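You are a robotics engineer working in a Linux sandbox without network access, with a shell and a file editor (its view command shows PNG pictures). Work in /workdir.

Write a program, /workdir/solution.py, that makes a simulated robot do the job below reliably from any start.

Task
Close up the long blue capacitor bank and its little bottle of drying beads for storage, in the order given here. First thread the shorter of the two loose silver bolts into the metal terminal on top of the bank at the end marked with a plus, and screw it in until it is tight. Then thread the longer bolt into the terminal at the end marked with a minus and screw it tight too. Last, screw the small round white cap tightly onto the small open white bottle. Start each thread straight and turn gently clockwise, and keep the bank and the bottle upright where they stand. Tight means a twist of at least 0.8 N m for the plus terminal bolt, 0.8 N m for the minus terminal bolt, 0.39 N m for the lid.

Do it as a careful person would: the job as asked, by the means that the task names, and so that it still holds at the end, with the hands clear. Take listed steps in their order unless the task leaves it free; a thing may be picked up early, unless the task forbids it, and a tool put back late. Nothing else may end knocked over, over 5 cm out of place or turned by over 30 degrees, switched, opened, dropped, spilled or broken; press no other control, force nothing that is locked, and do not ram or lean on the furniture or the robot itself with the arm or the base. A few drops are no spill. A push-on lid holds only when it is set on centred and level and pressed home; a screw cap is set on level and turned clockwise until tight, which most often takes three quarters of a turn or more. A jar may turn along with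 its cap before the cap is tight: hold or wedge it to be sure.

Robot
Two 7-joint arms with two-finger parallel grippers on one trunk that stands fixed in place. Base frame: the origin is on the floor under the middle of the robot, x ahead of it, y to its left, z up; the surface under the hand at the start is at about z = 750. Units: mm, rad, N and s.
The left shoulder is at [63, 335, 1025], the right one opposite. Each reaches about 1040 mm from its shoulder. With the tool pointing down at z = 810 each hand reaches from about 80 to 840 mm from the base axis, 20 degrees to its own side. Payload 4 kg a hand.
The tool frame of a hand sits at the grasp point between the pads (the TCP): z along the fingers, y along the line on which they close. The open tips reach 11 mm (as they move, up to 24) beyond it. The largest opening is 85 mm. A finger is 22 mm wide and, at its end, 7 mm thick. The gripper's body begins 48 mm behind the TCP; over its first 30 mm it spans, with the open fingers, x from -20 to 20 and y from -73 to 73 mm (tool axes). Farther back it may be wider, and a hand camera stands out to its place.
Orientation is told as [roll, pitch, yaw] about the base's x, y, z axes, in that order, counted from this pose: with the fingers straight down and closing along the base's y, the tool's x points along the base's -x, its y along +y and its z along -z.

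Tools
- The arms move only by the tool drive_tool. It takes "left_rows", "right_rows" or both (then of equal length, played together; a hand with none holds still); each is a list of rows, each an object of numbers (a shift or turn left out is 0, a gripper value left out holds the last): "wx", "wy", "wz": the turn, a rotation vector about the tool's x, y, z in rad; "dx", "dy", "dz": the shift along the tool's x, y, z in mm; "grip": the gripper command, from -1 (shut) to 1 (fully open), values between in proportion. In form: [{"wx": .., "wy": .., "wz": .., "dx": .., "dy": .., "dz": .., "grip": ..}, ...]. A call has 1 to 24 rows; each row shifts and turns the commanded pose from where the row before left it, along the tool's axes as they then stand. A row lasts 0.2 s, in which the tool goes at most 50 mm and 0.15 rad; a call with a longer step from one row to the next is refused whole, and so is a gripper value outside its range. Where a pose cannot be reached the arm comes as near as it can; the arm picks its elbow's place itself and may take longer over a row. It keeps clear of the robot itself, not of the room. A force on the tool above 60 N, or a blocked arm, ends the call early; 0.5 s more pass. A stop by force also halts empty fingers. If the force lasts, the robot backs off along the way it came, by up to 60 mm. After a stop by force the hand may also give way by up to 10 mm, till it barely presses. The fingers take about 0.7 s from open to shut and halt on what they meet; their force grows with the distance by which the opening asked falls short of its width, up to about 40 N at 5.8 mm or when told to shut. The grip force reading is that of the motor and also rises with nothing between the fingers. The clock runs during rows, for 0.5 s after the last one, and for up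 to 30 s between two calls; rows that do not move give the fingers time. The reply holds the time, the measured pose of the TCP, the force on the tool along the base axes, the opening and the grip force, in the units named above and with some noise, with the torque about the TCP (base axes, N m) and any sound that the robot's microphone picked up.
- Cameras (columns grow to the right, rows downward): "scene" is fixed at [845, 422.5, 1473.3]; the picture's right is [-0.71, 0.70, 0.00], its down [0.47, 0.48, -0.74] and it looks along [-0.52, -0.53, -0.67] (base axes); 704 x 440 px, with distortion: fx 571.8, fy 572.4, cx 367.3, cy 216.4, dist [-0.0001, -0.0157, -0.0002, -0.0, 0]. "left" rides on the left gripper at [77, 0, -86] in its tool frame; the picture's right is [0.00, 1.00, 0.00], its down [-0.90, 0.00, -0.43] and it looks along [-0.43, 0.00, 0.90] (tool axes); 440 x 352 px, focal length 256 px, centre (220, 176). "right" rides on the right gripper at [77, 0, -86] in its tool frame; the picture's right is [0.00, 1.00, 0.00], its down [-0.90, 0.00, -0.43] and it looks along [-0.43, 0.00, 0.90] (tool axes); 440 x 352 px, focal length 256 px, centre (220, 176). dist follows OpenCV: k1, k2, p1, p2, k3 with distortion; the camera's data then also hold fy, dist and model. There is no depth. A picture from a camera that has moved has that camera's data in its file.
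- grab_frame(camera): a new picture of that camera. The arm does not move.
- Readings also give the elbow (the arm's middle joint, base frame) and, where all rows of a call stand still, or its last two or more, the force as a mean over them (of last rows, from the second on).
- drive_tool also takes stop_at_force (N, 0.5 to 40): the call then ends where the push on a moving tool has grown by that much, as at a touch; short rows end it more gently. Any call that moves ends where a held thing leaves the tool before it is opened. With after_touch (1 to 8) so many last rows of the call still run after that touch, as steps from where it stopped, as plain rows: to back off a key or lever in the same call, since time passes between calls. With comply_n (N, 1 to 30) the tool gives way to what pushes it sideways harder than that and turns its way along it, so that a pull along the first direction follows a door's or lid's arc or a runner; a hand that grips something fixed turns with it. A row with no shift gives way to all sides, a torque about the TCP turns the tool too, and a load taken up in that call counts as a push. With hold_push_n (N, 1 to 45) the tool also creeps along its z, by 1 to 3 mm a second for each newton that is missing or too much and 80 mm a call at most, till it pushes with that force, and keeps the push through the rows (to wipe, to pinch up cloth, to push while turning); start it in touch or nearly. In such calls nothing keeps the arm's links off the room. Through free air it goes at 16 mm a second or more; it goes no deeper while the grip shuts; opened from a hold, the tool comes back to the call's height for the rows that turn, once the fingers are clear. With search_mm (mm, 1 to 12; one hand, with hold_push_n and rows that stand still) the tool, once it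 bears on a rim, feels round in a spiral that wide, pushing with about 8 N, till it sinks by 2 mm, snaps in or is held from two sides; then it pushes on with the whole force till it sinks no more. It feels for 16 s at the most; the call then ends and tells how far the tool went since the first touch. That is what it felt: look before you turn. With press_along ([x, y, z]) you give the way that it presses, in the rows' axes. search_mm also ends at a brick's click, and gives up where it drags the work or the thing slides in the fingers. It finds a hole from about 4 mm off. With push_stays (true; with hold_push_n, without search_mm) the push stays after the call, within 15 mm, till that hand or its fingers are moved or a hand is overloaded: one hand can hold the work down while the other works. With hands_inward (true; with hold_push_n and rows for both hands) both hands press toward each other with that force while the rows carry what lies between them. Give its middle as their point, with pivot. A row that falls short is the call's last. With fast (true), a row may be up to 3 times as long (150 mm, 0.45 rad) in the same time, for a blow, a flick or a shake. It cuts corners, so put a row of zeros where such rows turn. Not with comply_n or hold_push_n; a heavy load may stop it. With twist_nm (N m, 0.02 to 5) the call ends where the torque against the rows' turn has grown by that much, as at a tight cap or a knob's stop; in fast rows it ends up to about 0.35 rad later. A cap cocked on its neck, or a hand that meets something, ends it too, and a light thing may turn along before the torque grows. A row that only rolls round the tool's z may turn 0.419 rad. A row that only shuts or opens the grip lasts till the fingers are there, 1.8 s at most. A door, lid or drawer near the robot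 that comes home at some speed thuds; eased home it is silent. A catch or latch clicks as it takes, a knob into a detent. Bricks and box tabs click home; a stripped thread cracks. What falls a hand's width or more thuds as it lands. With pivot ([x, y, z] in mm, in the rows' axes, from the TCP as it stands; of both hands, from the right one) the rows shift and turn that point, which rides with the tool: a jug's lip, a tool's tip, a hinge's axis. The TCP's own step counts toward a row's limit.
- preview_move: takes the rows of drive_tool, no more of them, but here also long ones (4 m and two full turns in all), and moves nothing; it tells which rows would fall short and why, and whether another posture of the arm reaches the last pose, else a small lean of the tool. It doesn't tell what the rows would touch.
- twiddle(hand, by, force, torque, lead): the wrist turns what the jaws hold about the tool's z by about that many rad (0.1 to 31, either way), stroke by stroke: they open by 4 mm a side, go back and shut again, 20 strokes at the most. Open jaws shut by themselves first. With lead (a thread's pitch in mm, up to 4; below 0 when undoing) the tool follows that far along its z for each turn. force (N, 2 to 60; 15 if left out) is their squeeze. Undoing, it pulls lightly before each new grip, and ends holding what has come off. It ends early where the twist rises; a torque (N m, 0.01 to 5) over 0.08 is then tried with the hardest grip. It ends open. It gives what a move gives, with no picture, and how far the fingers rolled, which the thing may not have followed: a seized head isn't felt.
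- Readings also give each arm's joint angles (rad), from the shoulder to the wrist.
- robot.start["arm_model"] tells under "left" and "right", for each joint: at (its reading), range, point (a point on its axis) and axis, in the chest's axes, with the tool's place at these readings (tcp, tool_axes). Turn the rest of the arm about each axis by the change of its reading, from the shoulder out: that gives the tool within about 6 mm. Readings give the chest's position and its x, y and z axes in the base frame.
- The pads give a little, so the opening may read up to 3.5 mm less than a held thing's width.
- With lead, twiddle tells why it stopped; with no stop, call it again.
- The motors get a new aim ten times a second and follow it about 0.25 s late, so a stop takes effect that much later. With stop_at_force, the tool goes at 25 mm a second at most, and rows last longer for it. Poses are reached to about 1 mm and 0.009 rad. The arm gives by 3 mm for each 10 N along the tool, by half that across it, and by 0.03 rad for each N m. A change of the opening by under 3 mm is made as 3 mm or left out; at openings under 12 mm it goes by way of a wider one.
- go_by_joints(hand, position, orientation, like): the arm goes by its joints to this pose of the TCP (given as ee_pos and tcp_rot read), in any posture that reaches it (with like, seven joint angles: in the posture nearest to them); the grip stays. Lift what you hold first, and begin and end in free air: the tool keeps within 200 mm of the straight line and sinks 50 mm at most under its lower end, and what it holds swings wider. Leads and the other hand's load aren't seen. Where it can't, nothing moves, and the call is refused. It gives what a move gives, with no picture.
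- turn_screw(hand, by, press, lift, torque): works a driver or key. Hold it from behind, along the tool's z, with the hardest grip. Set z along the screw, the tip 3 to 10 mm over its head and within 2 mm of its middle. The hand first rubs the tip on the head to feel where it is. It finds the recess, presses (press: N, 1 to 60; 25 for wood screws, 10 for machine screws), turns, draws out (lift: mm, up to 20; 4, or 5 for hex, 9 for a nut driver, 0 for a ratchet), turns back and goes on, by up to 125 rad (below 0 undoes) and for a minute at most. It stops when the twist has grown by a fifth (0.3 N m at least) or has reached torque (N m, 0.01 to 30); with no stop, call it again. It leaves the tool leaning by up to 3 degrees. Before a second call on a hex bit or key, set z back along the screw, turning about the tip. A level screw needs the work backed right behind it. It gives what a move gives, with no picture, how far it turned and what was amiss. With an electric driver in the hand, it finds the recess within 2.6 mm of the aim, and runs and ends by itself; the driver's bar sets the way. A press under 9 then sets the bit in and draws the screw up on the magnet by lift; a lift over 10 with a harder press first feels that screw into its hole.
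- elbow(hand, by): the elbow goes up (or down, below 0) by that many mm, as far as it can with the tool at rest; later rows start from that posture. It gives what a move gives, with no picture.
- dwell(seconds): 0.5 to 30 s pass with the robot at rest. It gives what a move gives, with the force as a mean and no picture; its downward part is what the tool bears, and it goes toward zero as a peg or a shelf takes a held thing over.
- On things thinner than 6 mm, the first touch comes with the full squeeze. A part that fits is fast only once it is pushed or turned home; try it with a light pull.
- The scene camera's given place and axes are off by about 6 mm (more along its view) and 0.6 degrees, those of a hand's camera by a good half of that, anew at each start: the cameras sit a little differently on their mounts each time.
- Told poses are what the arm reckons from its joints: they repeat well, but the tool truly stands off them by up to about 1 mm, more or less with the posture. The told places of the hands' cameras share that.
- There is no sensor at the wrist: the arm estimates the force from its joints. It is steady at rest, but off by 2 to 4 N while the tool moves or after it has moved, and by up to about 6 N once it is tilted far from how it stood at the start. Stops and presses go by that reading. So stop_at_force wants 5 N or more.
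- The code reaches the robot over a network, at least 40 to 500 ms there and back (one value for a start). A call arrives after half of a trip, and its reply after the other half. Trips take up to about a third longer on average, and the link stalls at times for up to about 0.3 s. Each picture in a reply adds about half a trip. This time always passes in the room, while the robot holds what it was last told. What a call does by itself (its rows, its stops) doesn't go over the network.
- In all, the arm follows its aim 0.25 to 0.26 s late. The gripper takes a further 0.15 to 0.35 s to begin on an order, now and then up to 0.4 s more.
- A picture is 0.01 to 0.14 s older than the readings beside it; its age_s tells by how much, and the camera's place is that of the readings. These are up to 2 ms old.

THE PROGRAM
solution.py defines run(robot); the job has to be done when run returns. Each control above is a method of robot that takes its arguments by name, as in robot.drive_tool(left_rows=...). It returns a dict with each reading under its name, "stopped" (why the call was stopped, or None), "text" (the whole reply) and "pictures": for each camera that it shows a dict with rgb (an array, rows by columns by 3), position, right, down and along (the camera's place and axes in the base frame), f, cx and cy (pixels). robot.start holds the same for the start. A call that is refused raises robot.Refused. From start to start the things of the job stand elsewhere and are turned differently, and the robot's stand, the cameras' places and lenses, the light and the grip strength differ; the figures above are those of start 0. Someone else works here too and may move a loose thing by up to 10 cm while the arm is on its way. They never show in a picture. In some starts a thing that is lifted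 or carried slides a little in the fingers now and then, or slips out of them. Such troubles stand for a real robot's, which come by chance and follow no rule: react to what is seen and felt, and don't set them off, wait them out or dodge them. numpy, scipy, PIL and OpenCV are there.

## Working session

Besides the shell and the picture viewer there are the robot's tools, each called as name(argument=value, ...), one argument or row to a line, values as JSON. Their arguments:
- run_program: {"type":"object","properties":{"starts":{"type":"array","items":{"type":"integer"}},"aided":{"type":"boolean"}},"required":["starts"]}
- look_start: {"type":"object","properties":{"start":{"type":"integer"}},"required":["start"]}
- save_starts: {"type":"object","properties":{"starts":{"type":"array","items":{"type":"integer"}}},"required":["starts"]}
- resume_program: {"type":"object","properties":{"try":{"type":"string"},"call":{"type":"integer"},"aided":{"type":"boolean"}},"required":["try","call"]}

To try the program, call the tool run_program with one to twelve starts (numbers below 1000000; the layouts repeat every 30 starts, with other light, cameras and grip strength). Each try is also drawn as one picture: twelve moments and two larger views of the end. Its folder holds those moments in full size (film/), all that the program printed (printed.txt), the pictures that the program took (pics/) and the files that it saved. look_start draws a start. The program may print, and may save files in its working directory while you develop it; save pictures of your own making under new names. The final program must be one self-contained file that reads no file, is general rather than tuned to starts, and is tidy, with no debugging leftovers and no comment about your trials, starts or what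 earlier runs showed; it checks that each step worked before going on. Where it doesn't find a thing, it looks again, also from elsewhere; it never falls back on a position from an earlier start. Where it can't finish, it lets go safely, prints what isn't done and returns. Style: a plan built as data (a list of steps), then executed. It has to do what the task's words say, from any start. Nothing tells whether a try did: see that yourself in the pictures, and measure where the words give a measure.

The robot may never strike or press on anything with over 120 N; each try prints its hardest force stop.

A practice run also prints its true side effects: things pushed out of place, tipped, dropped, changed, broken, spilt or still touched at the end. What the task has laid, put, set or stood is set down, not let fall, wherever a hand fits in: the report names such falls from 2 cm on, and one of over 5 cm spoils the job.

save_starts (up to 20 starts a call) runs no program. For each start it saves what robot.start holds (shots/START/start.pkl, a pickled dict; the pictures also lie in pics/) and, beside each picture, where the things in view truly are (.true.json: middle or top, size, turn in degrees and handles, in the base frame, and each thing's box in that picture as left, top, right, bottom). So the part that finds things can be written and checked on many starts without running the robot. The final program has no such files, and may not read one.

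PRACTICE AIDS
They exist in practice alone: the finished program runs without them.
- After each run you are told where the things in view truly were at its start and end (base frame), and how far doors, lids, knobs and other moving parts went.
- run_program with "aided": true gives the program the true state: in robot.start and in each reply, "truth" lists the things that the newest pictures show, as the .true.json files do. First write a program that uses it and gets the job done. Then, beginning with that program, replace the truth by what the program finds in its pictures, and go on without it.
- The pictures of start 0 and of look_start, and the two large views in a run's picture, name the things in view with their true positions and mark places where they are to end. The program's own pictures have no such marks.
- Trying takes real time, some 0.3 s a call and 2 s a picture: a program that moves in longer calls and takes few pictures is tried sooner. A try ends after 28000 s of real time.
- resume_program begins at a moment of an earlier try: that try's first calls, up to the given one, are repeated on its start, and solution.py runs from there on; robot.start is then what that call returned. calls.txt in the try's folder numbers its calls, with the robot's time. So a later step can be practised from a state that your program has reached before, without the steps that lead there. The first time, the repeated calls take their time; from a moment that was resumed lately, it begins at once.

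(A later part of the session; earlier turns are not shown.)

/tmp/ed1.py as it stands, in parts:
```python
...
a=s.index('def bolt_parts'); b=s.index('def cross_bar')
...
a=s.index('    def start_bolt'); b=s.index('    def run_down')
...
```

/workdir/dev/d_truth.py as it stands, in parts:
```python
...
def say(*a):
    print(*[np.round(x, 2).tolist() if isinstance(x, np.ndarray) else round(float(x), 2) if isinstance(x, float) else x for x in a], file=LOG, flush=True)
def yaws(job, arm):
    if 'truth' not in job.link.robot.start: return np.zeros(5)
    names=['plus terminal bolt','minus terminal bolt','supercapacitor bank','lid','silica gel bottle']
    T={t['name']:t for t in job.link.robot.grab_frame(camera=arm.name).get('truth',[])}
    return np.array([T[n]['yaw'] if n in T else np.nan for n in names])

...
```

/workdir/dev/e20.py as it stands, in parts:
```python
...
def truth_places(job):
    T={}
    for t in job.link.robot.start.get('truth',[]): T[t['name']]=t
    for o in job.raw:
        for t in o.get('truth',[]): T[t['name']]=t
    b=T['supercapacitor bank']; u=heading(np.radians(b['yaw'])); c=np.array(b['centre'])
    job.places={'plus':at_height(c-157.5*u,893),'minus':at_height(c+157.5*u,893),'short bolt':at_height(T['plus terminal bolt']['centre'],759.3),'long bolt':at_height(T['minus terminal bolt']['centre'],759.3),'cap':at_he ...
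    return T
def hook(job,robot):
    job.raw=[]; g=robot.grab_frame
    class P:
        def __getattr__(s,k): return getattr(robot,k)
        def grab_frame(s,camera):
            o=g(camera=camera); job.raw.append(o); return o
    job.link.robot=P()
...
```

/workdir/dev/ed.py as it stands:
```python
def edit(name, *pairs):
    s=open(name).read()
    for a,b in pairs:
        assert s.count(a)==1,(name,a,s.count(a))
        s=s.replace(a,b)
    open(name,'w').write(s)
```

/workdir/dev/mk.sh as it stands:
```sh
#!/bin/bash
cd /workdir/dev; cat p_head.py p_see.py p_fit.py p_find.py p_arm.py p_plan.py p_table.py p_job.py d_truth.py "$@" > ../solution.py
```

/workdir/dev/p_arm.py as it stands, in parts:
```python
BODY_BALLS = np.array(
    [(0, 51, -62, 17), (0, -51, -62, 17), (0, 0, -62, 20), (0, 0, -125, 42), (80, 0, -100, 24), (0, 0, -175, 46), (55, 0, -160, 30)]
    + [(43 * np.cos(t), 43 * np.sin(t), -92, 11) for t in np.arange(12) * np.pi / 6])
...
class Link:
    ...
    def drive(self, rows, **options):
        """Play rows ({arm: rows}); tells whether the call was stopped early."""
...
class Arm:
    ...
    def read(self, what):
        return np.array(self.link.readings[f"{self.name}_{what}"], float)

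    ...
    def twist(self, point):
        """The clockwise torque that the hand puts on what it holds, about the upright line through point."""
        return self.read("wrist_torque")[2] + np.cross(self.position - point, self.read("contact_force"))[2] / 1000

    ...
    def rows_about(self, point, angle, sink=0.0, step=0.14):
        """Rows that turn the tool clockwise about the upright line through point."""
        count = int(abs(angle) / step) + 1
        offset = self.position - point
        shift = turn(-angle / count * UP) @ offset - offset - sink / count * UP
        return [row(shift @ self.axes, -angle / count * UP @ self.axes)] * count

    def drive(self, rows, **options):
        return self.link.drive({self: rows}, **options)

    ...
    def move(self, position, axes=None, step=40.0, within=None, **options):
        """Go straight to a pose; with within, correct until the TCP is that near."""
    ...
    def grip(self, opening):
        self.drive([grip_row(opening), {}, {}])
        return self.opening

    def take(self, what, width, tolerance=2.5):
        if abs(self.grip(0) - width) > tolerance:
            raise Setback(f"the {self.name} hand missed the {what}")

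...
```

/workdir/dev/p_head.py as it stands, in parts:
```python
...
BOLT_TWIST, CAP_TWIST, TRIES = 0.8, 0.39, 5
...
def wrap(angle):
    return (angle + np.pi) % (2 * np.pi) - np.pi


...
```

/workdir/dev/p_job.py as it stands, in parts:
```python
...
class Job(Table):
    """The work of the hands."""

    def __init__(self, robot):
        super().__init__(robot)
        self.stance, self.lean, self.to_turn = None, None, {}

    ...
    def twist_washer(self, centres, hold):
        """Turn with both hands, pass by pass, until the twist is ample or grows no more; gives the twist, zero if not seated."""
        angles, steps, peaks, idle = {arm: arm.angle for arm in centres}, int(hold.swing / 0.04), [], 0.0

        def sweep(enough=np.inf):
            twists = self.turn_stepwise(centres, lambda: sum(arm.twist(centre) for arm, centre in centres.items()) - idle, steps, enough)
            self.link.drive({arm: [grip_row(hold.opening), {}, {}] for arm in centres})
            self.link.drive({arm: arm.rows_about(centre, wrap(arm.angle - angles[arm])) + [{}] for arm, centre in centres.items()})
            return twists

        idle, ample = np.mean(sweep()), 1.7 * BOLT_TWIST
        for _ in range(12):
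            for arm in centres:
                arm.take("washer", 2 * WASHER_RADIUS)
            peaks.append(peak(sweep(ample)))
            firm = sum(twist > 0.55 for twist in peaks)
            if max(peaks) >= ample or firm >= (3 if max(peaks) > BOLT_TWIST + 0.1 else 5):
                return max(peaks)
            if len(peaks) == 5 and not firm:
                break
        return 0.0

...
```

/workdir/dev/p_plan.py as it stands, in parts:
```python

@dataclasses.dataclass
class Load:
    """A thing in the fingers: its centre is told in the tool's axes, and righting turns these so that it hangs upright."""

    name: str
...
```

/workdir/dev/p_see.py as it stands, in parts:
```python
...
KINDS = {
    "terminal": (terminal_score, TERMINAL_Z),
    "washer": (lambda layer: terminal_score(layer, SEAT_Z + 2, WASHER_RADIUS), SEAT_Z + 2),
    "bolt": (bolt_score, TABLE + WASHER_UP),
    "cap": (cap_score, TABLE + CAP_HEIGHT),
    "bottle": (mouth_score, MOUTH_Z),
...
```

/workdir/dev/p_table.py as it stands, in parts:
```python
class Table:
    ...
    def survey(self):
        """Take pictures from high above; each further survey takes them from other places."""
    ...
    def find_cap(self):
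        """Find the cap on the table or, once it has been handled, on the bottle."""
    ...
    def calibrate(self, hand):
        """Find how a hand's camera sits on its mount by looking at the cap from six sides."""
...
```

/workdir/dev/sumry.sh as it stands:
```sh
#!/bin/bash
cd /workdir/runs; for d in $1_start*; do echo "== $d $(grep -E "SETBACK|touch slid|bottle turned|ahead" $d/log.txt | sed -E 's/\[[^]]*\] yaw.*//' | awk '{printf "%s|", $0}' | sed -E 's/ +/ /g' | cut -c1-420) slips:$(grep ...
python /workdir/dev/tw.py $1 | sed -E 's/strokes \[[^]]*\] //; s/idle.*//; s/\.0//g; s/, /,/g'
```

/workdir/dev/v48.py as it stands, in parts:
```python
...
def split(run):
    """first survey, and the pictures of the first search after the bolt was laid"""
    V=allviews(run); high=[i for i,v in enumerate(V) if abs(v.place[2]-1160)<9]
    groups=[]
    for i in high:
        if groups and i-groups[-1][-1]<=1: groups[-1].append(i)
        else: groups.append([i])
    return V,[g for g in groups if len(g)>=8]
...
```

```bash
cd /workdir/dev; cat > e51.py <<'E'

normal=Job.twist_washer
def twist_probe(self, centres, hold):
    st_=self.stance[0]; holder,turner=st_.holder,st_.turner; c=centres[turner]; a0=turner.angle; p0=turner.position; ax=turner.axes
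    def yaw():
        y=yaws(self,turner); return [float(y[0]),float(y[2])]
    say('RD',yaw())
    turner.take('washer',28); turner.drive(turner.rows_about(c,-0.2,step=0.04)+[{}]); turner.grip(hold.opening); turner.move(p0,ax,within=0.5); turner.take('washer',28)
    R=[]
    for i in range(22):
        turner.drive(turner.rows_about(c,0.018,step=0.021)+[{}]*3)
        R.append([float(np.degrees(wrap(a0-turner.angle))),float(turner.twist(c))]+yaw())
    say('CURVE',np.array(R)); turner.grip(hold.opening); turner.move(p0,ax,within=0.5)
    t=normal(self,centres,hold)
    say('FINAL',yaw(),t)
    return 1.0
Job.twist_washer=twist_probe
def run(robot):
    job=Job(robot); hook(job,robot)
    job.survey(); job.find_cap(); job.calibrate('left'); job.calibrate('right'); truth_places(job)
    for f in (job.pick_bolt,job.start_bolt,job.run_down,job.tighten_bolt): f('short bolt','plus')
E
./mk.sh e51.py
```

```text
(no output)
```

run_program(
  starts=[307,322,328,313,311,310],
  aided=true,
)

```text
start 307: the program ran to its end; ended at 724 s after 345 calls; force stops 0; side effects: none; picture: runs/056_start307/film.png
truly, at the start (base frame, mm): supercapacitor bank middle [513.0, -166.0, 821.0], turned -176.0 degrees; silica gel bottle middle [303.0, 324.0, 782.0], turned 157.0 degrees; minus terminal bolt middle [380.0, -70.0, 784.0], turned 90.0 degrees; plus terminal bolt middle [380.0, -230.0, 776.0], turned 90.0 degrees; minus terminal nut middle [380.0, -70.0, 765.0], turned to 90.0 degrees (shut 0.0, open 12470.0); plus terminal washer middle [380.0, -230.0, 758.0], slid to -0.2 (shut 0.0, open 27.0); minus terminal washer middle [380.0, -70.0, 758.0], slid to -0.2 (shut 0.0, open 43.0); lid middle [370.0, 70.0, 756.0], turned 90.0 degrees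; steel parts dish middle [650.0, 295.0, 771.0], turned 90.0 degrees; insulating tape middle [620.0, 100.0, 759.0], turned 90.0 degrees
truly, at the end (base frame, mm): supercapacitor bank middle [512.0, -165.0, 821.0], turned -176.0 degrees; silica gel bottle middle [303.0, 324.0, 782.0], turned 157.0 degrees; black box lid middle [626.0, -634.0, 813.0], turned 105.0 degrees; pen pot middle [595.0, 520.0, 799.0], turned 90.0 degrees; black storage box middle [626.0, -634.0, 789.0], turned 105.0 degrees; disc case lid middle [628.0, -640.0, 760.0], turned to -0.0 degrees (shut 0.0, open 175.0); clear disc case middle [628.0, -640.0, 754.0], turned 105.0 degrees; blank disc middle [714.0, -770.0, 811.0], turned -150.0 degrees; shrink-wrapped pack of blank discs middle [714.0, -770.0, 782.0], turned 90.0 degrees; black test probe middle [728.0, -443.0, 756.0], turned 57.0 degrees; yellow duster middle [752.0, 487.0, 751.0], its own corners [[855.0, 387.0, 751.0], [854.0, 584.0, 751.0], [656.0, 584.0, 751.0], [657.0, 387.0, 752.0]], 100% lying open; disc spindle middle [714.0, -770.0, 804.0], turned 90.0 degrees; red test probe middle [773.0, -502.0, 758.0], turned 89.0 degrees; black probe lead middle [772.0, -493.0, 754.0]; red probe-end clip lever middle [775.0, -433.0, 764.0], turned to 3.4 degrees (shut 0.0, open 38.0); steel parts dish middle [650.0, 295.0, 771.0], turned 90.0 degrees
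truly, parts that move: minus terminal nut turns from 0 (shut) to 12470 (open) degrees: 90 at the start, 90 to 90 on the way, 90 at the end; plus terminal washer slides from 0 (shut) to 27 (open) mm: -0.2 at the start, -0.2 to -0 on the way, -0.1 at the end; minus terminal washer slides from 0 (shut) to 43 (open) mm: -0.2 at the start, -0.2 to -0.2 on the way, -0.2 at the end; disc case lid turns from 0 (shut) to 175 (open) degrees: -0 at the start, -0 to -0 on the way, -0 at the end; multimeter range dial turns from 0 (shut) to 180 (open) degrees: 54 at the start, 54 to 54 on the way, 54 at the end; plus terminal nut turns from 0 (shut) to 7862 (open) degrees: 90 at the start, 90 to 90 on the way, 90 at the end; red probe-end clip lever turns from 0 (shut) to 38 (open) degrees: 3.4 at the start, 3.4 to 3.4 on the way, 3.4 at the end; minus spring washer slides from 0 (shut) to 44 (open) mm: 0.3 at the start, 0.3 to 0.3 on the way, 0.3 at the end

start 322: the program ran to its end; ended at 687 s after 345 calls; force stops 0; side effects: none; picture: runs/056_start322/film.png
truly, at the start (base frame, mm): supercapacitor bank middle [402.0, -132.0, 821.0], turned -95.0 degrees; silica gel bottle middle [399.0, 238.0, 782.0], turned 130.0 degrees; plus terminal bolt middle [330.0, -180.0, 776.0], turned 90.0 degrees; minus terminal bolt middle [330.0, -20.0, 784.0], turned 90.0 degrees; plus terminal washer middle [330.0, -180.0, 758.0], slid to -0.2 (shut 0.0, open 27.0); minus terminal nut middle [330.0, -20.0, 765.0], turned to 90.0 degrees (shut 0.0, open 12470.0); minus terminal washer middle [330.0, -20.0, 758.0], slid to -0.2 (shut 0.0, open 43.0); lid middle [320.0, 120.0, 756.0], turned 90.0 degrees; insulating tape middle [570.0, 150.0, 759.0],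 turned 90.0 degrees
truly, at the end (base frame, mm): supercapacitor bank middle [402.0, -131.0, 821.0], turned -95.0 degrees; silica gel bottle middle [399.0, 238.0, 782.0], turned 130.0 degrees; black box lid middle [576.0, -584.0, 813.0], turned 105.0 degrees; black storage box middle [576.0, -584.0, 789.0], turned 105.0 degrees; disc case lid middle [578.0, -590.0, 760.0], turned to -0.0 degrees (shut 0.0, open 175.0); clear disc case middle [578.0, -590.0, 754.0], turned 105.0 degrees; blank disc middle [664.0, -720.0, 811.0], turned -150.0 degrees; blank disc middle [664.0, -720.0, 809.0], turned 170.0 degrees; blank disc middle [664.0, -720.0, 807.0], turned 90.0 degrees; shrink-wrapped pack of blank discs middle [664.0, -720.0, 782.0], turned 90.0 degrees; offcut of white wire middle [645.0, -768.0, 778.0]; disc spindle middle [664.0, -720.0, 804.0], turned 90.0 degrees; red test probe middle [723.0, -452.0, 758.0], turned 89.0 degrees; black test probe middle [678.0, -393.0, 756.0], turned 57.0 degrees; black probe lead middle [722.0, -443.0, 754.0]; power strip switch middle [773.0, -628.0, 767.0], turned to -11.0 degrees (shut -11.0, open 11.0)
truly, parts that move: plus terminal washer slides from 0 (shut) to 27 (open) mm: -0.2 at the start, -0.2 to 0 on the way, -0.1 at the end; minus terminal nut turns from 0 (shut) to 12470 (open) degrees: 90 at the start, 90 to 90 on the way, 90 at the end; minus terminal washer slides from 0 (shut) to 43 (open) mm: -0.2 at the start, -0.2 to -0.2 on the way, -0.2 at the end; disc case lid turns from 0 (shut) to 175 (open) degrees: -0 at the start, -0 to -0 on the way, -0 at the end; black probe-end clip lever turns from 0 (shut) to 38 (open) degrees: 3.1 at the start, 3.1 to 3.1 on the way, 3.1 at the end; red probe-end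 clip lever turns from 0 (shut) to 38 (open) degrees: 3.4 at the start, 3.4 to 3.4 on the way, 3.4 at the end; multimeter range dial turns from 0 (shut) to 180 (open) degrees: 54 at the start, 54 to 54 on the way, 54 at the end; multimeter hold button slides from 0 (shut) to 2 (open) mm: -0 at the start, -0 to -0 on the way, -0 at the end

start 328: the program ran to its end; ended at 601 s after 339 calls; force stops 0; side effects: none; picture: runs/056_start328/film.png
truly, at the start (base frame, mm): supercapacitor bank middle [581.0, -121.0, 821.0], turned 106.0 degrees; silica gel bottle middle [348.0, 330.0, 782.0], turned 153.0 degrees; plus terminal bolt middle [380.0, -180.0, 776.0], turned 90.0 degrees; minus terminal bolt middle [380.0, -20.0, 784.0], turned 90.0 degrees; plus terminal washer middle [380.0, -180.0, 758.0], slid to -0.2 (shut 0.0, open 27.0); minus terminal nut middle [380.0, -20.0, 765.0], turned to 90.0 degrees (shut 0.0, open 12470.0); minus terminal washer middle [380.0, -20.0, 758.0], slid to -0.2 (shut 0.0, open 43.0); lid middle [370.0, 120.0, 756.0], turned 90.0 degrees
truly, at the end (base frame, mm): supercapacitor bank middle [583.0, -122.0, 821.0], turned 105.0 degrees; silica gel bottle middle [348.0, 330.0, 782.0], turned 153.0 degrees; black box lid middle [626.0, -584.0, 813.0], turned 105.0 degrees; pen pot middle [595.0, 570.0, 799.0], turned 90.0 degrees; black storage box middle [626.0, -584.0, 789.0], turned 105.0 degrees; disc case lid middle [628.0, -590.0, 760.0], turned to -0.0 degrees (shut 0.0, open 175.0); clear disc case middle [628.0, -590.0, 754.0], turned 105.0 degrees; blank disc middle [713.0, -721.0, 811.0], turned -150.0 degrees; blank disc middle [713.0, -720.0, 809.0], turned 170.0 degrees;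 blank disc middle [713.0, -720.0, 807.0], turned 90.0 degrees; plus terminal bolt middle [623.0, -275.0, 911.0], turned 173.0 degrees; plus terminal nut middle [623.0, -275.0, 900.0], turned to 90.0 degrees (shut 0.0, open 7862.0); plus spring washer middle [623.0, -275.0, 896.0], slid to 0.3 (shut 0.0, open 28.0); plus terminal washer middle [623.0, -275.0, 894.0], slid to -0.1 (shut 0.0, open 27.0); shrink-wrapped pack of blank discs middle [714.0, -721.0, 782.0], turned 90.0 degrees; disc spindle middle [714.0, -721.0, 804.0], turned 90.0 degrees
truly, parts that move: plus terminal washer slides from 0 (shut) to 27 (open) mm: -0.2 at the start, -0.2 to -0 on the way, -0.1 at the end; minus terminal nut turns from 0 (shut) to 12470 (open) degrees: 90 at the start, 90 to 90 on the way, 90 at the end; minus terminal washer slides from 0 (shut) to 43 (open) mm: -0.2 at the start, -0.2 to -0.2 on the way, -0.2 at the end; disc case lid turns from 0 (shut) to 175 (open) degrees: -0 at the start, -0 to -0 on the way, -0 at the end; plus terminal nut turns from 0 (shut) to 7862 (open) degrees: 90 at the start, 90 to 90 on the way, 90 at the end; black probe-end clip lever turns from 0 (shut) to 38 (open) degrees: 3.1 at the start, 3.1 to 3.1 on the way, 3.1 at the end; red probe-end clip lever turns from 0 (shut) to 38 (open) degrees: 3.4 at the start, 3.4 to 3.4 on the way, 3.4 at the end; multimeter range dial turns from 0 (shut) to 180 (open) degrees: 54 at the start, 54 to 54 on the way, 54 at the end

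start 313: the program ran to its end; ended at 631 s after 333 calls; force stops 0; side effects: none; picture: runs/056_start313/film.png
truly, at the start (base frame, mm): supercapacitor bank middle [501.0, -180.0, 821.0], turned -1.0 degrees; silica gel bottle middle [306.0, 13.0, 782.0], turned -57.0 degrees; plus terminal bolt middle [380.0, -280.0, 776.0], turned 90.0 degrees; insulating tape middle [620.0, 50.0, 759.0], turned 90.0 degrees; plus terminal nut middle [380.0, -280.0, 765.0], turned to 90.0 degrees (shut 0.0, open 7862.0); plus terminal washer middle [380.0, -280.0, 758.0], slid to -0.2 (shut 0.0, open 27.0); nine-volt battery middle [718.0, 65.0, 774.0], turned 75.0 degrees; nine-volt battery middle [730.0, 15.0, 774.0], turned 100.0 degrees; lid middle [370.0, 20.0, 756.0], turned 90.0 degrees; minus terminal bolt middle [380.0, -120.0, 784.0], turned 90.0 degrees; round battery middle [715.0, 141.0, 757.0], turned 78.0 degrees; steel parts dish middle [650.0, 245.0, 771.0], turned 90.0 degrees; minus terminal nut middle [380.0, -120.0, 765.0], turned to 90.0 degrees (shut 0.0, open 12470.0); round battery middle [750.0, 141.0, 757.0], turned 98.0 degrees; minus terminal washer middle [380.0, -120.0, 758.0], slid to -0.2 (shut 0.0, open 43.0); test lamp middle [850.0, 50.0, 771.0], turned 82.0 degrees
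truly, at the end (base frame, mm): supercapacitor bank middle [501.0, -180.0, 821.0], turned -1.0 degrees; silica gel bottle middle [306.0, 13.0, 782.0], turned -57.0 degrees; black box lid middle [626.0, -684.0, 813.0], turned 105.0 degrees; pen pot middle [595.0, 470.0, 799.0], turned 90.0 degrees; black storage box middle [626.0, -684.0, 789.0], turned 105.0 degrees; disc case lid middle [628.0, -690.0, 760.0], turned to -0.0 degrees (shut 0.0, open 175.0); clear disc case middle [628.0, -690.0, 754.0], turned 105.0 degrees; black test probe middle [728.0, -493.0, 756.0], turned 57.0 degrees; blank disc middle [714.0, -820.0, 811.0], turned -150.0 degrees; red test probe middle [773.0, -552.0, 758.0], turned 89.0 degrees; black probe lead middle [772.0, -543.0, 754.0]; shrink-wrapped pack of blank discs middle [714.0, -820.0, 782.0], turned 90.0 degrees; black probe-end clip lever middle [758.0, -431.0, 761.0], turned to 3.1 degrees (shut 0.0, open 38.0); yellow duster middle [752.0, 437.0, 751.0], its own corners [[855.0, 337.0, 751.0], [854.0, 534.0, 751.0], [656.0, 534.0, 751.0], [657.0, 337.0, 752.0]], 100% lying open; black probe-end clip middle [759.0, -428.0, 755.0], turned -101.0 degrees; disc spindle middle [714.0, -820.0, 804.0], turned 90.0 degrees
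truly, parts that move: plus terminal nut turns from 0 (shut) to 7862 (open) degrees: 90 at the start, 90 to 90.4 on the way, 90.4 at the end; plus terminal washer slides from 0 (shut) to 27 (open) mm: -0.2 at the start, -0.2 to -0 on the way, -0.1 at the end; minus terminal nut turns from 0 (shut) to 12470 (open) degrees: 90 at the start, 90 to 90 on the way, 90 at the end; minus terminal washer slides from 0 (shut) to 43 (open) mm: -0.2 at the start, -0.2 to -0.2 on the way, -0.2 at the end; disc case lid turns from 0 (shut) to 175 (open) degrees: -0 at the start, -0 to -0 on the way, -0 at the end; red probe-end clip lever turns from 0 (shut) to 38 (open) degrees: 3.4 at the start, 3.4 to 3.4 on the way, 3.4 at the end; black probe-end clip lever turns from 0 (shut) to 38 (open) degrees: 3.1 at the start, 3.1 to 3.1 on the way, 3.1 at the end; multimeter range dial turns from 0 (shut) to 180 (open) degrees: 54 at the start, 54 to 54 on the way, 54 at the end

start 311: the program ran to its end; ended at 590 s after 338 calls; force stops 0; side effects: none; picture: runs/056_start311/film.png
truly, at the start (base frame, mm): supercapacitor bank middle [606.0, -148.0, 821.0], turned 126.0 degrees; silica gel bottle middle [433.0, 247.0, 782.0], turned -162.0 degrees; lid middle [420.0, 120.0, 756.0], turned 90.0 degrees; minus terminal bolt middle [430.0, -20.0, 784.0], turned 90.0 degrees; minus terminal nut middle [430.0, -20.0, 765.0], turned to 90.0 degrees (shut 0.0, open 12470.0); minus terminal washer middle [430.0, -20.0, 758.0], slid to -0.2 (shut 0.0, open 43.0); plus terminal bolt middle [430.0, -180.0, 776.0], turned 90.0 degrees; insulating tape middle [670.0, 150.0, 759.0], turned 90.0 degrees; plus terminal washer middle [430.0, -180.0, 758.0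], slid to -0.2 (shut 0.0, open 27.0)
truly, at the end (base frame, mm): supercapacitor bank middle [605.0, -148.0, 821.0], turned 126.0 degrees; silica gel bottle middle [433.0, 247.0, 782.0], turned -162.0 degrees; black box lid middle [676.0, -584.0, 813.0], turned 105.0 degrees; black storage box middle [676.0, -584.0, 789.0], turned 105.0 degrees; disc case lid middle [678.0, -590.0, 760.0], turned to -0.0 degrees (shut 0.0, open 175.0); clear disc case middle [678.0, -590.0, 754.0], turned 105.0 degrees; plus terminal bolt middle [698.0, -277.0, 911.0], turned -166.0 degrees; plus terminal nut middle [698.0, -277.0, 900.0], turned to 90.0 degrees (shut 0.0, open 7862.0); plus spring washer middle [698.0, -277.0, 896.0], slid to 0.3 (shut 0.0, open 28.0); plus terminal washer middle [698.0, -277.0, 894.0], slid to -0.1 (shut 0.0, open 27.0); shrink-wrapped pack of blank discs middle [764.0, -721.0, 782.0], turned 90.0 degrees; disc spindle middle [764.0, -721.0, 804.0], turned 90.0 degrees
truly, parts that move: minus terminal nut turns from 0 (shut) to 12470 (open) degrees: 90 at the start, 90 to 90 on the way, 90 at the end; minus terminal washer slides from 0 (shut) to 43 (open) mm: -0.2 at the start, -0.2 to -0.2 on the way, -0.2 at the end; plus terminal washer slides from 0 (shut) to 27 (open) mm: -0.2 at the start, -0.2 to -0 on the way, -0.1 at the end; disc case lid turns from 0 (shut) to 175 (open) degrees: -0 at the start, -0 to -0 on the way, -0 at the end; plus terminal nut turns from 0 (shut) to 7862 (open) degrees: 90 at the start, 90 to 90 on the way, 90 at the end; black probe-end clip lever turns from 0 (shut) to 38 (open) degrees: 3.1 at the start, 3.1 to 3.1 on the way, 3.1 at the end; multimeter hold button slides from 0 (shut) to 2 (open) mm: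 -0 at the start, -0 to -0 on the way, -0 at the end; multimeter range dial turns from 0 (shut) to 180 (open) degrees: 54 at the start, 54 to 54 on the way, 54 at the end

start 310: the program ran to its end; ended at 580 s after 317 calls; force stops 0; side effects: none; picture: runs/056_start310/film.png
truly, at the start (base frame, mm): supercapacitor bank middle [579.0, -163.0, 821.0], turned 116.0 degrees; silica gel bottle middle [457.0, 418.0, 782.0], turned 28.0 degrees; minus terminal bolt middle [430.0, -20.0, 784.0], turned 90.0 degrees; plus terminal bolt middle [430.0, -180.0, 776.0], turned 90.0 degrees; minus terminal nut middle [430.0, -20.0, 765.0], turned to 90.0 degrees (shut 0.0, open 12470.0); minus terminal washer middle [430.0, -20.0, 758.0], slid to -0.2 (shut 0.0, open 43.0); plus terminal nut middle [430.0, -180.0, 765.0], turned to 90.0 degrees (shut 0.0, open 7862.0); plus terminal washer middle [430.0, -180.0, 758.0], slid to -0.2 (shut 0.0, open 27.0); lid middle [420.0, 120.0, 756.0], turned 90.0 degrees
truly, at the end (base frame, mm): supercapacitor bank middle [580.0, -162.0, 821.0], turned 115.0 degrees; silica gel bottle middle [457.0, 418.0, 782.0], turned 28.0 degrees; black box lid middle [676.0, -584.0, 813.0], turned 105.0 degrees; black storage box middle [676.0, -584.0, 789.0], turned 105.0 degrees; plus terminal bolt middle [645.0, -307.0, 911.0], turned -144.0 degrees; disc case lid middle [678.0, -590.0, 760.0], turned to -0.0 degrees (shut 0.0, open 175.0); plus terminal nut middle [645.0, -307.0, 900.0], turned to 90.0 degrees (shut 0.0, open 7862.0); plus spring washer middle [645.0, -307.0, 896.0], slid to 0.3 (shut 0.0, open 28.0); plus terminal washer middle [645.0, -307.0, 894.0], slid to -0.0 (shut 0.0, open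 27.0); clear disc case middle [678.0, -590.0, 754.0], turned 105.0 degrees
truly, parts that move: minus terminal nut turns from 0 (shut) to 12470 (open) degrees: 90 at the start, 90 to 90 on the way, 90 at the end; minus terminal washer slides from 0 (shut) to 43 (open) mm: -0.2 at the start, -0.2 to -0.2 on the way, -0.2 at the end; plus terminal nut turns from 0 (shut) to 7862 (open) degrees: 90 at the start, 90 to 90 on the way, 90 at the end; plus terminal washer slides from 0 (shut) to 27 (open) mm: -0.2 at the start, -0.2 to 0 on the way, -0 at the end; disc case lid turns from 0 (shut) to 175 (open) degrees: -0 at the start, -0 to -0 on the way, -0 at the end; black probe-end clip lever turns from 0 (shut) to 38 (open) degrees: 3.1 at the start, 3.1 to 3.1 on the way, 3.1 at the end; multimeter range dial turns from 0 (shut) to 180 (open) degrees: 54 at the start, 54 to 54 on the way, 54 at the end; minus spring washer slides from 0 (shut) to 44 (open) mm: 0.3 at the start, 0.3 to 0.3 on the way, 0.3 at the end
```

```bash
cd /workdir/dev; cat > v51.py <<'E'
import re,glob,numpy as np,sys
nan=np.nan
np.set_printoptions(linewidth=220,precision=2,suppress=True)
for d in sorted(glob.glob(f'/workdir/runs/{sys.argv[1]}_start*')):
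    t=open(d+'/log.txt').read()
    rd=eval(re.search(r'RD (.*)',t)[1]); C=np.array(eval(re.search(r'CURVE (.*)',t)[1])); f=re.search(r'FINAL (\[.*\]) (\S+)',t); fin=eval(f[1])
    w=lambda a:(a+180)%360-180
    y0=rd[0]-rd[1]
    print(d[-3:],'grip',re.findall(r'peak \S+ \[(\S+),',t)[1],'final gain',w(y0-fin[0]+fin[1]),'felt',f[2])
    print('  hand',C[:,0].round(1)); print('  bolt',w(y0-C[:,2]+C[:,3])); print('  Tz',C[:,1])
E
python v51.py 056
```

```text
307 grip 33.8 final gain 10.0 felt 0.88
  hand [ 0.7  1.7  2.8  3.7  5.   6.   7.   8.   8.9  9.7 10.7 11.9 12.9 14.  14.6 16.  16.8 17.6 18.6 19.8 20.8 21.9]
  bolt [-11. -10.  -9.  -8.  -7.  -6.  -5.  -4.  -3.  -2.  -1.   0.   0.   1.   1.   1.   1.   1.   2.   2.   2.   3.]
  Tz [-0.02  0.03 -0.04  0.05  0.   -0.1   0.08  0.01  0.24  0.15  0.22  0.33  0.34  0.32  0.21  0.46  0.51  0.48  0.41  0.51  0.36  0.48]
310 grip 41.8 final gain 17.0 felt 1.02
  hand [ 1.2  2.2  3.2  4.2  5.2  6.4  7.4  8.2  9.3 10.3 10.9 11.9 12.8 13.8 14.9 15.6 16.7 17.8 18.7 19.7 21.  21.9]
  bolt [-11. -10.  -9.  -8.  -7.  -5.  -5.  -4.  -3.  -1.  -1.   0.   1.   2.   3.   3.   3.   4.   4.   4.   4.   5.]
  Tz [0.1  0.15 0.1  0.07 0.16 0.1  0.14 0.18 0.25 0.3  0.33 0.49 0.51 0.59 0.57 0.68 0.81 0.8  0.8  0.72 0.72 0.75]
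311 grip 38.1 final gain 12.0 felt 0.84
  hand [ 0.9  1.9  2.9  3.9  5.2  6.1  7.1  8.   9.   9.8 10.9 11.9 12.8 13.6 14.5 15.8 16.9 17.8 19.  20.  21.1 22. ]
  bolt [-10.  -9.  -8.  -7.  -6.  -5.  -4.  -3.  -2.  -1.   0.   1.   2.   2.   3.   4.   4.   4.   4.   4.   4.   4.]
  Tz [-0.02  0.06  0.04  0.03 -0.05 -0.04  0.    0.07  0.22  0.3   0.27  0.32  0.33  0.37  0.38  0.31  0.34  0.26  0.29  0.27  0.29  0.31]
313 grip 36.8 final gain 11.0 felt 0.88
  hand [ 1.1  2.1  3.1  4.1  5.1  6.   7.   8.2  9.   9.8 11.1 11.9 12.9 13.7 14.5 15.8 16.6 18.  18.7 20.2 21.1 21.9]
  bolt [-10.  -9.  -8.  -7.  -6.  -5.  -4.  -3.  -2.  -2.   0.   0.   1.   2.   3.   3.   3.   3.   4.   4.   4.   4.]
  Tz [ 0.01 -0.01 -0.07 -0.02 -0.06 -0.05 -0.05  0.01  0.02  0.06  0.06  0.12  0.16  0.25  0.25  0.24  0.2   0.19  0.19  0.15  0.22  0.17]
322 grip 29.7 final gain 12.0 felt 0.85
  hand [ 0.8  1.9  2.8  3.9  5.2  6.2  7.2  8.1  8.9  9.8 10.8 11.9 12.8 13.8 14.8 15.8 16.9 17.9 18.7 20.  20.9 21.9]
  bolt [-10.  -9.  -8.  -7.  -5.  -4.  -3.  -2.  -2.  -1.   0.   1.   2.   2.   2.   2.   2.   2.   2.   2.   2.   2.]
  Tz [-0.09 -0.05 -0.04 -0.02  0.01 -0.05 -0.01  0.01  0.02  0.08  0.18  0.19  0.2   0.16  0.15  0.05  0.1   0.13  0.26  0.22  0.3   0.34]
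328 grip 29.5 final gain 11.0 felt 0.85
  hand [ 1.2  2.1  3.1  4.1  5.   6.   7.2  8.2  9.  10.  11.2 11.8 12.7 13.6 14.7 16.  16.7 17.9 18.7 20.2 21.1 22. ]
  bolt [-10.  -9.  -8.  -7.  -7.  -6.  -4.  -3.  -2.  -1.   0.   0.   1.   2.   3.   3.   4.   4.   4.   4.   4.   4.]
  Tz [0.01 0.   0.09 0.1  0.09 0.06 0.09 0.12 0.17 0.12 0.19 0.2  0.28 0.42 0.52 0.5  0.43 0.47 0.44 0.47 0.44 0.32]
```

```bash
cd /workdir/runs; for s in 301 322 328 313 307 316 310; do echo "== $s"; awk '/screw the cap tight/{f=1} f' 055_start$s/log.txt | sed -E 's/\] \[[0-9. ,-]+\] yaw \[[^,]*,[^,]*, ([^]]*)\] F.*T \[[^]]*\]/] yaw \1/' | cut -c1-210; done
```

```text
== 301
STEP 1301.9 screw the cap tight
   twists [0.27, 0.31, 0.31, 0.3, 0.18, 0.12] peak 0.31 [0.1, 30.4] [nan, 129.0, 93.0, 82.0, 69.0]
  cap tw 0.04 27.2 [-8. 69.] yaw -164.38 30.4  []
  cap tw 0.04 27.2 [-98.  69.] yaw -164.9 30.4  []
  cap tw -0.05 27.2 [-112.   69.] yaw -89.9 30.4 stopped in row 4 (le []
   twists [0.03, 0.17, 0.12, 0.05, -0.01, -0.03, -0.04, 0.03, -0.03, 0.02, 0.1, 0.1, -0.03, 0.01] peak 0.11 [30.0, 29.7] [nan, 129.0, 93.0, -144.0, 69.0]
  cap tw -0.16 27.2 [-165.   69.] yaw -95.23 30.4 stopped in row 5 (le []
   twists [0.19, 0.37, 0.42, 0.47, 0.55, 0.59, 0.39, 0.17, 0.26, 0.24, 0.22, 0.24, 0.19, 0.26] peak 0.54 [29.6, 30.2] [nan, 129.0, 93.0, 164.0, 50.0]
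  bottle turned -21.0 [-176.0, 70.0]
== 322
STEP 1293.7 screw the cap tight
   twists [-0.12, -0.19, -0.17, -0.17, -0.15, -0.15] peak -0.04 [29.5, 0.0] [136.0, nan, -96.0, 73.0, 130.0]
  cap tw 0.19 27.3 [-17. 120.] yaw 124.1 30.4  []
  cap tw 0.18 27.3 [-107.  119.] yaw 124.22 30.4  []
  cap tw -0.30 27.3 [169. 118.] yaw 130.23 30.4 stopped in row 17 (r []
   twists [0.44, 0.46, 0.58, 0.69] peak 0.57 [30.1, 30.0] [136.0, nan, -96.0, 160.0, 115.0]
  bottle turned -18.0 [177.0, 132.0]
== 328
STEP 2706.3 screw the cap tight
   twists [0.32, 0.34, 0.13, 0.18, 0.08, 0.29] peak 0.26 [0.0, 29.2] [nan, -20.0, 106.0, 128.0, 152.0]
  cap tw -0.06 37.7 [ 38. 152.] yaw -161.29 30.4  []
  cap tw 0.10 37.7 [-52. 152.] yaw -161.46 30.4  []
  cap tw -0.27 37.7 [-125.  152.] yaw -144.79 30.4 stopped in row 15 (l []
   twists [0.41, 0.49, 0.59, 0.54, 0.36, 0.14, 0.14, 0.18, 0.16, -0.03, 0.02, -0.05, -0.12, -0.17] peak 0.54 [29.4, 29.1] [nan, -20.0, 106.0, -158.0, 126.0]
  bottle turned -27.59 [-130.0, 153.0]
== 313
STEP 1290.9 screw the cap tight
   twists [-0.02, -0.1, -0.1, -0.19, -0.14, -0.09] peak -0.01 [36.7, 0.0] [-90.0, -103.0, -2.0, 38.0, -68.0]
  cap tw 0.07 31.2 [-52. -69.] yaw 113.79 30.5  []
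  cap tw 0.07 31.2 [-69. -69.] yaw -173.21 30.5 stopped in row 5 (ri []
   twists [-0.05, -0.07, -0.01, 0.02, -0.02, 0.01, 0.02, 0.02, 0.08, 0.03, -0.04, 0.01, 0.01, -0.06] peak 0.04 [36.9, 36.6] [-90.0, -103.0, -2.0, -101.0, -69.0]
  cap tw -0.00 30.8 [169. -69.] yaw 113.67 30.5  []
  cap tw -0.32 27.2 [118. -93.] yaw 152.58 30.5 stopped in row 11 (r []
   twists [0.44, 0.48, 0.57, 0.46, 0.29, 0.32, 0.22, 0.17, 0.12, 0.37, 0.56, 0.6, 0.66] peak 0.61 [37.0, 36.6] [-90.0, -103.0, -2.0, 88.0, -114.0]
  bottle turned -48.0 [135.0, -68.0]
== 307
STEP 1439.8 screw the cap tight
   twists [0.2, 0.27, 0.22, 0.21, 0.19, 0.17] peak 0.23 [0.1, 34.1] [nan, nan, -177.0, 159.0, 148.0]
  cap tw 0.07 27.1 [101. 148.] yaw -136.99 30.5 stopped in row 11 (l []
   twists [0.15, 0.2, 0.13, 0.13, 0.14, 0.04, 0.07, 0.11, 0.06, -0.0, 0.04, -0.08, 0.01, 0.02] peak 0.16 [33.8, 34.5] [nan, nan, -177.0, 69.0, 147.0]
  cap tw 0.08 27.1 [ 35. 147.] yaw -111.1 30.5 stopped in row 7 (le []
   twists [0.09, 0.04, 0.05, 0.03, 0.1, 0.11, 0.16, 0.18, 0.18, 0.13, 0.13, 0.04, 0.05, 0.09] peak 0.17 [33.3, 33.6] [nan, nan, -177.0, 4.0, 147.0]
  cap tw 0.23 27.1 [-86. 147.] yaw -168.22 30.5  []
  cap tw -0.43 27.1 [-94. 147.] yaw -86.0 30.5 stopped in row 3 (le []
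   twists [0.37, 0.4, 0.39, 0.43, 0.18, 0.23, 0.25, 0.27, 0.23, 0.21, 0.34, 0.56, 0.59, 0.64] peak 0.6 [34.3, 33.4] [nan, nan, -177.0, -125.0, 126.0]
  bottle turned -15.0 [-111.0, 140.0]
== 316
STEP 1237.8 screw the cap tight
   twists [-0.12, -0.18, -0.15, -0.2, -0.16, -0.27] peak -0.04 [0.0, 31.5] [-163.0, nan, -88.0, 133.0, -80.0]
  cap tw 0.04 27.2 [ 42. -80.] yaw -134.76 30.5  []
  cap tw -0.00 27.2 [-47. -80.] yaw -134.7 30.5  []
  cap tw -0.13 27.2 [-115.  -80.] yaw -112.82 30.5 stopped in row 14 (l []
   twists [0.15, 0.24, 0.34, 0.38, 0.37, 0.42, 0.51, 0.38, 0.37, 0.29, 0.3, 0.29, 0.22, 0.17] peak 0.44 [32.0, 31.7] [-163.0, nan, -88.0, -147.0, -98.0]
  cap tw -0.29 27.2 [-150.  -99.] yaw -48.07 30.0 stopped in row 2 (le []
   twists [0.35, 0.64, 0.68, 0.73] peak 0.68 [31.7, 32.0] [-163.0, nan, -88.0, -156.0, -103.0]
  bottle turned -18.0 [-139.0, -87.0]
== 310
STEP 1187.0 screw the cap tight
   twists [-0.03, -0.04, -0.06, -0.03, -0.01, -0.03] peak -0.01 [0.0, 41.2] [nan, 140.0, 115.0, 133.0, 28.0]
  cap tw 0.07 36.8 [43. 28.] yaw -161.0 30.4  []
  cap tw 0.03 36.8 [-46.  28.] yaw -160.89 30.4  []
  cap tw -0.22 36.4 [-117.   30.] yaw -141.69 30.1 stopped in row 14 (l []
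   twists [0.39, 0.4, 0.47, 0.52, 0.6, 0.63] peak 0.58 [42.0, 40.3] [nan, 140.0, 115.0, -130.0, 29.0]
  bottle turned 2.64 [-131.0, 27.0]
```

```bash
cd /workdir/dev; python - <<'E'
from ed import edit
edit('p_job.py',("firm >= (3 if max(peaks) > BOLT_TWIST + 0.1 else 5)","firm >= (3 if max(peaks) > 1.4 * BOLT_TWIST else 7)"))
E
cat > final.sh <<'E'
#!/bin/bash
cd /workdir/dev; cat p_head.py p_see.py p_fit.py p_find.py p_arm.py p_plan.py p_table.py p_job.py | grep -v '#D$' | python -c "
import sys,re
t=sys.stdin.read()
t=re.sub(r'\n+(?=(class |def |@dataclasses))', '\n\n\n', t).replace('@dataclasses.dataclass\n\n\n','@dataclasses.dataclass\n')
t=re.sub(r'(\n    [^\n]*)\n+(?=[A-Z][A-Za-z_]+ = )(?=BODY_BALLS|KINDS|Reach|Step)', r'\1\n\n\n', t)
open('../solution.py','w').write(t)"
python - <<'P'
import ast,collections,re
t=open('/workdir/solution.py').read(); tree=ast.parse(t)
loads=collections.Counter(n.id for n in ast.walk(tree) if isinstance(n,ast.Name) and isinstance(n.ctx,ast.Load))
attrs=collections.Counter(n.attr for n in ast.walk(tree) if isinstance(n,ast.Attribute) and isinstance(n.ctx,ast.Load))
import builtins
defs=set(dir(builtins))
for n in ast.walk(tree):
    if isinstance(n,(ast.FunctionDef,ast.ClassDef)):
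        defs.add(n.name)
        if not loads[n.name] and not attrs[n.name] and n.name not in('run','__init__'): print('unused def',n.name)
    if isinstance(n,ast.arg): defs.add(n.arg)
    if isinstance(n,ast.Name) and isinstance(n.ctx,ast.Store):
        defs.add(n.id)
        if not loads[n.id] and n.id!='_': print('unused name',n.id)
    if isinstance(n,ast.alias):
        defs.add(n.asname or n.name)
        if not loads[n.asname or n.name]: print('unused import',n.name)
    if isinstance(n,ast.ExceptHandler): defs.add(n.name)
print('undefined',set(loads)-defs)
for f in ast.walk(tree):
    if isinstance(f,ast.FunctionDef):
        l={n.id for n in ast.walk(f) if isinstance(n,ast.Name) and isinstance(n.ctx,ast.Load)}
        s={n.id for n in ast.walk(f) if isinstance(n,ast.Name) and isinstance(n.ctx,ast.Store)}|{a.arg for a in f.args.args}
        if s-l-{'_','self'}: print('unused local',f.name,s-l-{'_','self'})
print(len(t.split('\n')),'lines; longest',max(map(len,t.split('\n'))), 'over 130:',sum(len(l)>130 for l in t.split('\n')))
P
E
chmod +x final.sh; ./final.sh; grep -n "#" ../solution.py | head
```

```text
unused name origin
unused name righting
undefined set()
1624 lines; longest 143 over 130: 17
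```

```bash
cd /workdir/runs; awk '/pick up the cap/{f=1} f' 055_start301/log.txt | head -40 | cut -c1-200; grep -n -E "pick long|touch slid|swing|truth minus" 055_start301/log.txt | tail -8 | cut -c1-150
```

```text
STEP 1080.2 pick up the cap
  bottle [454.64, 327.83, 814.0] 0.56 [454.45, 327.7, 814.0] 63.0
  pick cap left 0.7 angle 12.71 dip 90.0 10.0
  sight cap [369.6, 170.69, 762.0] off [-0.93, 0.78] 1.0
  sight cap [369.38, 170.65, 762.0] off [-0.22, -0.04] 0.88
  gripped [369.3, 170.7, 775.7] yaw [0.11, -0.11, -167.7] F [0.7, 1.2, 1.1] T [-0.28, 0.26, -0.01] 30.4  []
STEP 1107.8 set the cap on the bottle
  sight bottle [453.87, 327.95, 814.0] off [-0.58, 0.24] 1.0
  sight cap [453.72, 327.21, 888.7] off [0.11, 0.15] 0.88
  cap top 822.2 off [-0.6  0.3] [453.0, 328.1, 835.9] yaw [-0.11, 0.0, -179.79] F [-0.8, 1.4, 0.3] T [-0.13, -0.16, -0.04] 30.4 stopped in row 11 (l []
      truth silica gel bottle [448.0, 330.0, 782.0] 64.0 0
      truth lid [448.0, 330.0, 814.0] 78.0 0
      truth black box lid [626.0, -534.0, 813.0] 105.0 0
      truth disc case lid [628.0, -540.0, 760.0] None None
STEP 1123.9 take hold of the bottle
  stance 0.02 right 114.0 [-15.79, 90.0, 90.0] [0.3, 1.02, -0.49, 1.04, 2.06, -1.19, -1.22] [335.11, 275.07, 980.0]
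  sight cap [448.2, 329.48, 820.5] off [-5.67, 1.53] 0.97
  side grip, askew -51 [458.8, 317.2, 791.6] yaw [-1.09, 79.87, -66.81] F [-0.8, 0.0, -0.5] T [-0.02, -0.02, -0.07] 31.7  []
  sight cap [453.97, 320.16, 820.5] off [0.11, -7.78] 0.25
SETBACK the cap is not where it was
STEP 1187.6 look over the table
STEP 1224.0 find the cap
  cap 0.22104855 [696.88, -402.26, 762.0]
STEP 1224.0 find the bank
  bank [(0.27, [444.0, 110.0, 893.0]), (0.25, [469.0, -214.0, 893.0]), (0.23, [479.0, 68.0, 893.0]), (0.22, [453.0, -199.0, 893.0]), (0.17, [431.0, -124.0, 893.0]), (0.15, [437.0, 67.0, 893.0]), (0.14
STEP 1224.0 find the bottle
  bottles [(0.43, [449.0, 337.0]), (0.14, [482.0, -227.0]), (0.1, [336.0, 600.0])]
  bottle [449.11, 336.7, 814.0] 0.63 [449.75, 336.13, 814.0] 81.0
STEP 1259.5 find the long bolt
STEP 1259.5 find the short bolt
STEP 1259.5 note what else is on the table
  clutter 83 {'plus': [464.6, -211.1, 893.0], 'minus': [447.5, 115.8, 893.0], 'bottle': [449.7, 336.1, 814.0]}
STEP 1259.5 stand the short bolt up if it lies
STEP 1259.5 stand the long bolt up if it lies
STEP 1259.5 pick up the cap
STEP 1259.5 set the cap on the bottle
STEP 1259.5 take hold of the bottle
  stance 0.32 right 60.0 [45.0, 90.0, 90.0] [1.22, 0.53, 0.25, 2.03, 0.1, -0.81, -0.18] [337.16, 401.13, 980.0]
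  sight cap [450.81, 335.98, 820.5] off [1.07, -0.16] 0.89
  side grip, askew 21 [443.8, 326.7, 792.3] yaw [-1.6, 79.87, -121.58] F [-3.1, 0.1, -0.8] T [-0.07, -0.12, -0.47] 27.2  []
43:  touch slid 0.2 [466.8, -209.9, 938.4] yaw [-0.17, 26.07, -173.49] F [-0.1, 1.1, -1.0] T [-0.57, -0.2, -0.11] 16.8 stopped in row 18 (l []
45:  swing 0.0 -0.46
73:  pick long bolt left 0.99 angle -33.27 dip 64.22 24.0
79:      truth minus terminal bolt [410.0, 94.0, 947.0] 155.0 4
80:  touch slid 13.1 [448.0, 116.2, 966.5] yaw [0.0, 25.78, -148.68] F [-1.5, 0.4, 2.7] T [-0.27, -0.05, -0.02] 16.8 stopped in row 6 (le []
81:      truth minus terminal bolt [449.0, 117.0, 927.0] 155.0 4
82:  swing 4.13 2.29
```

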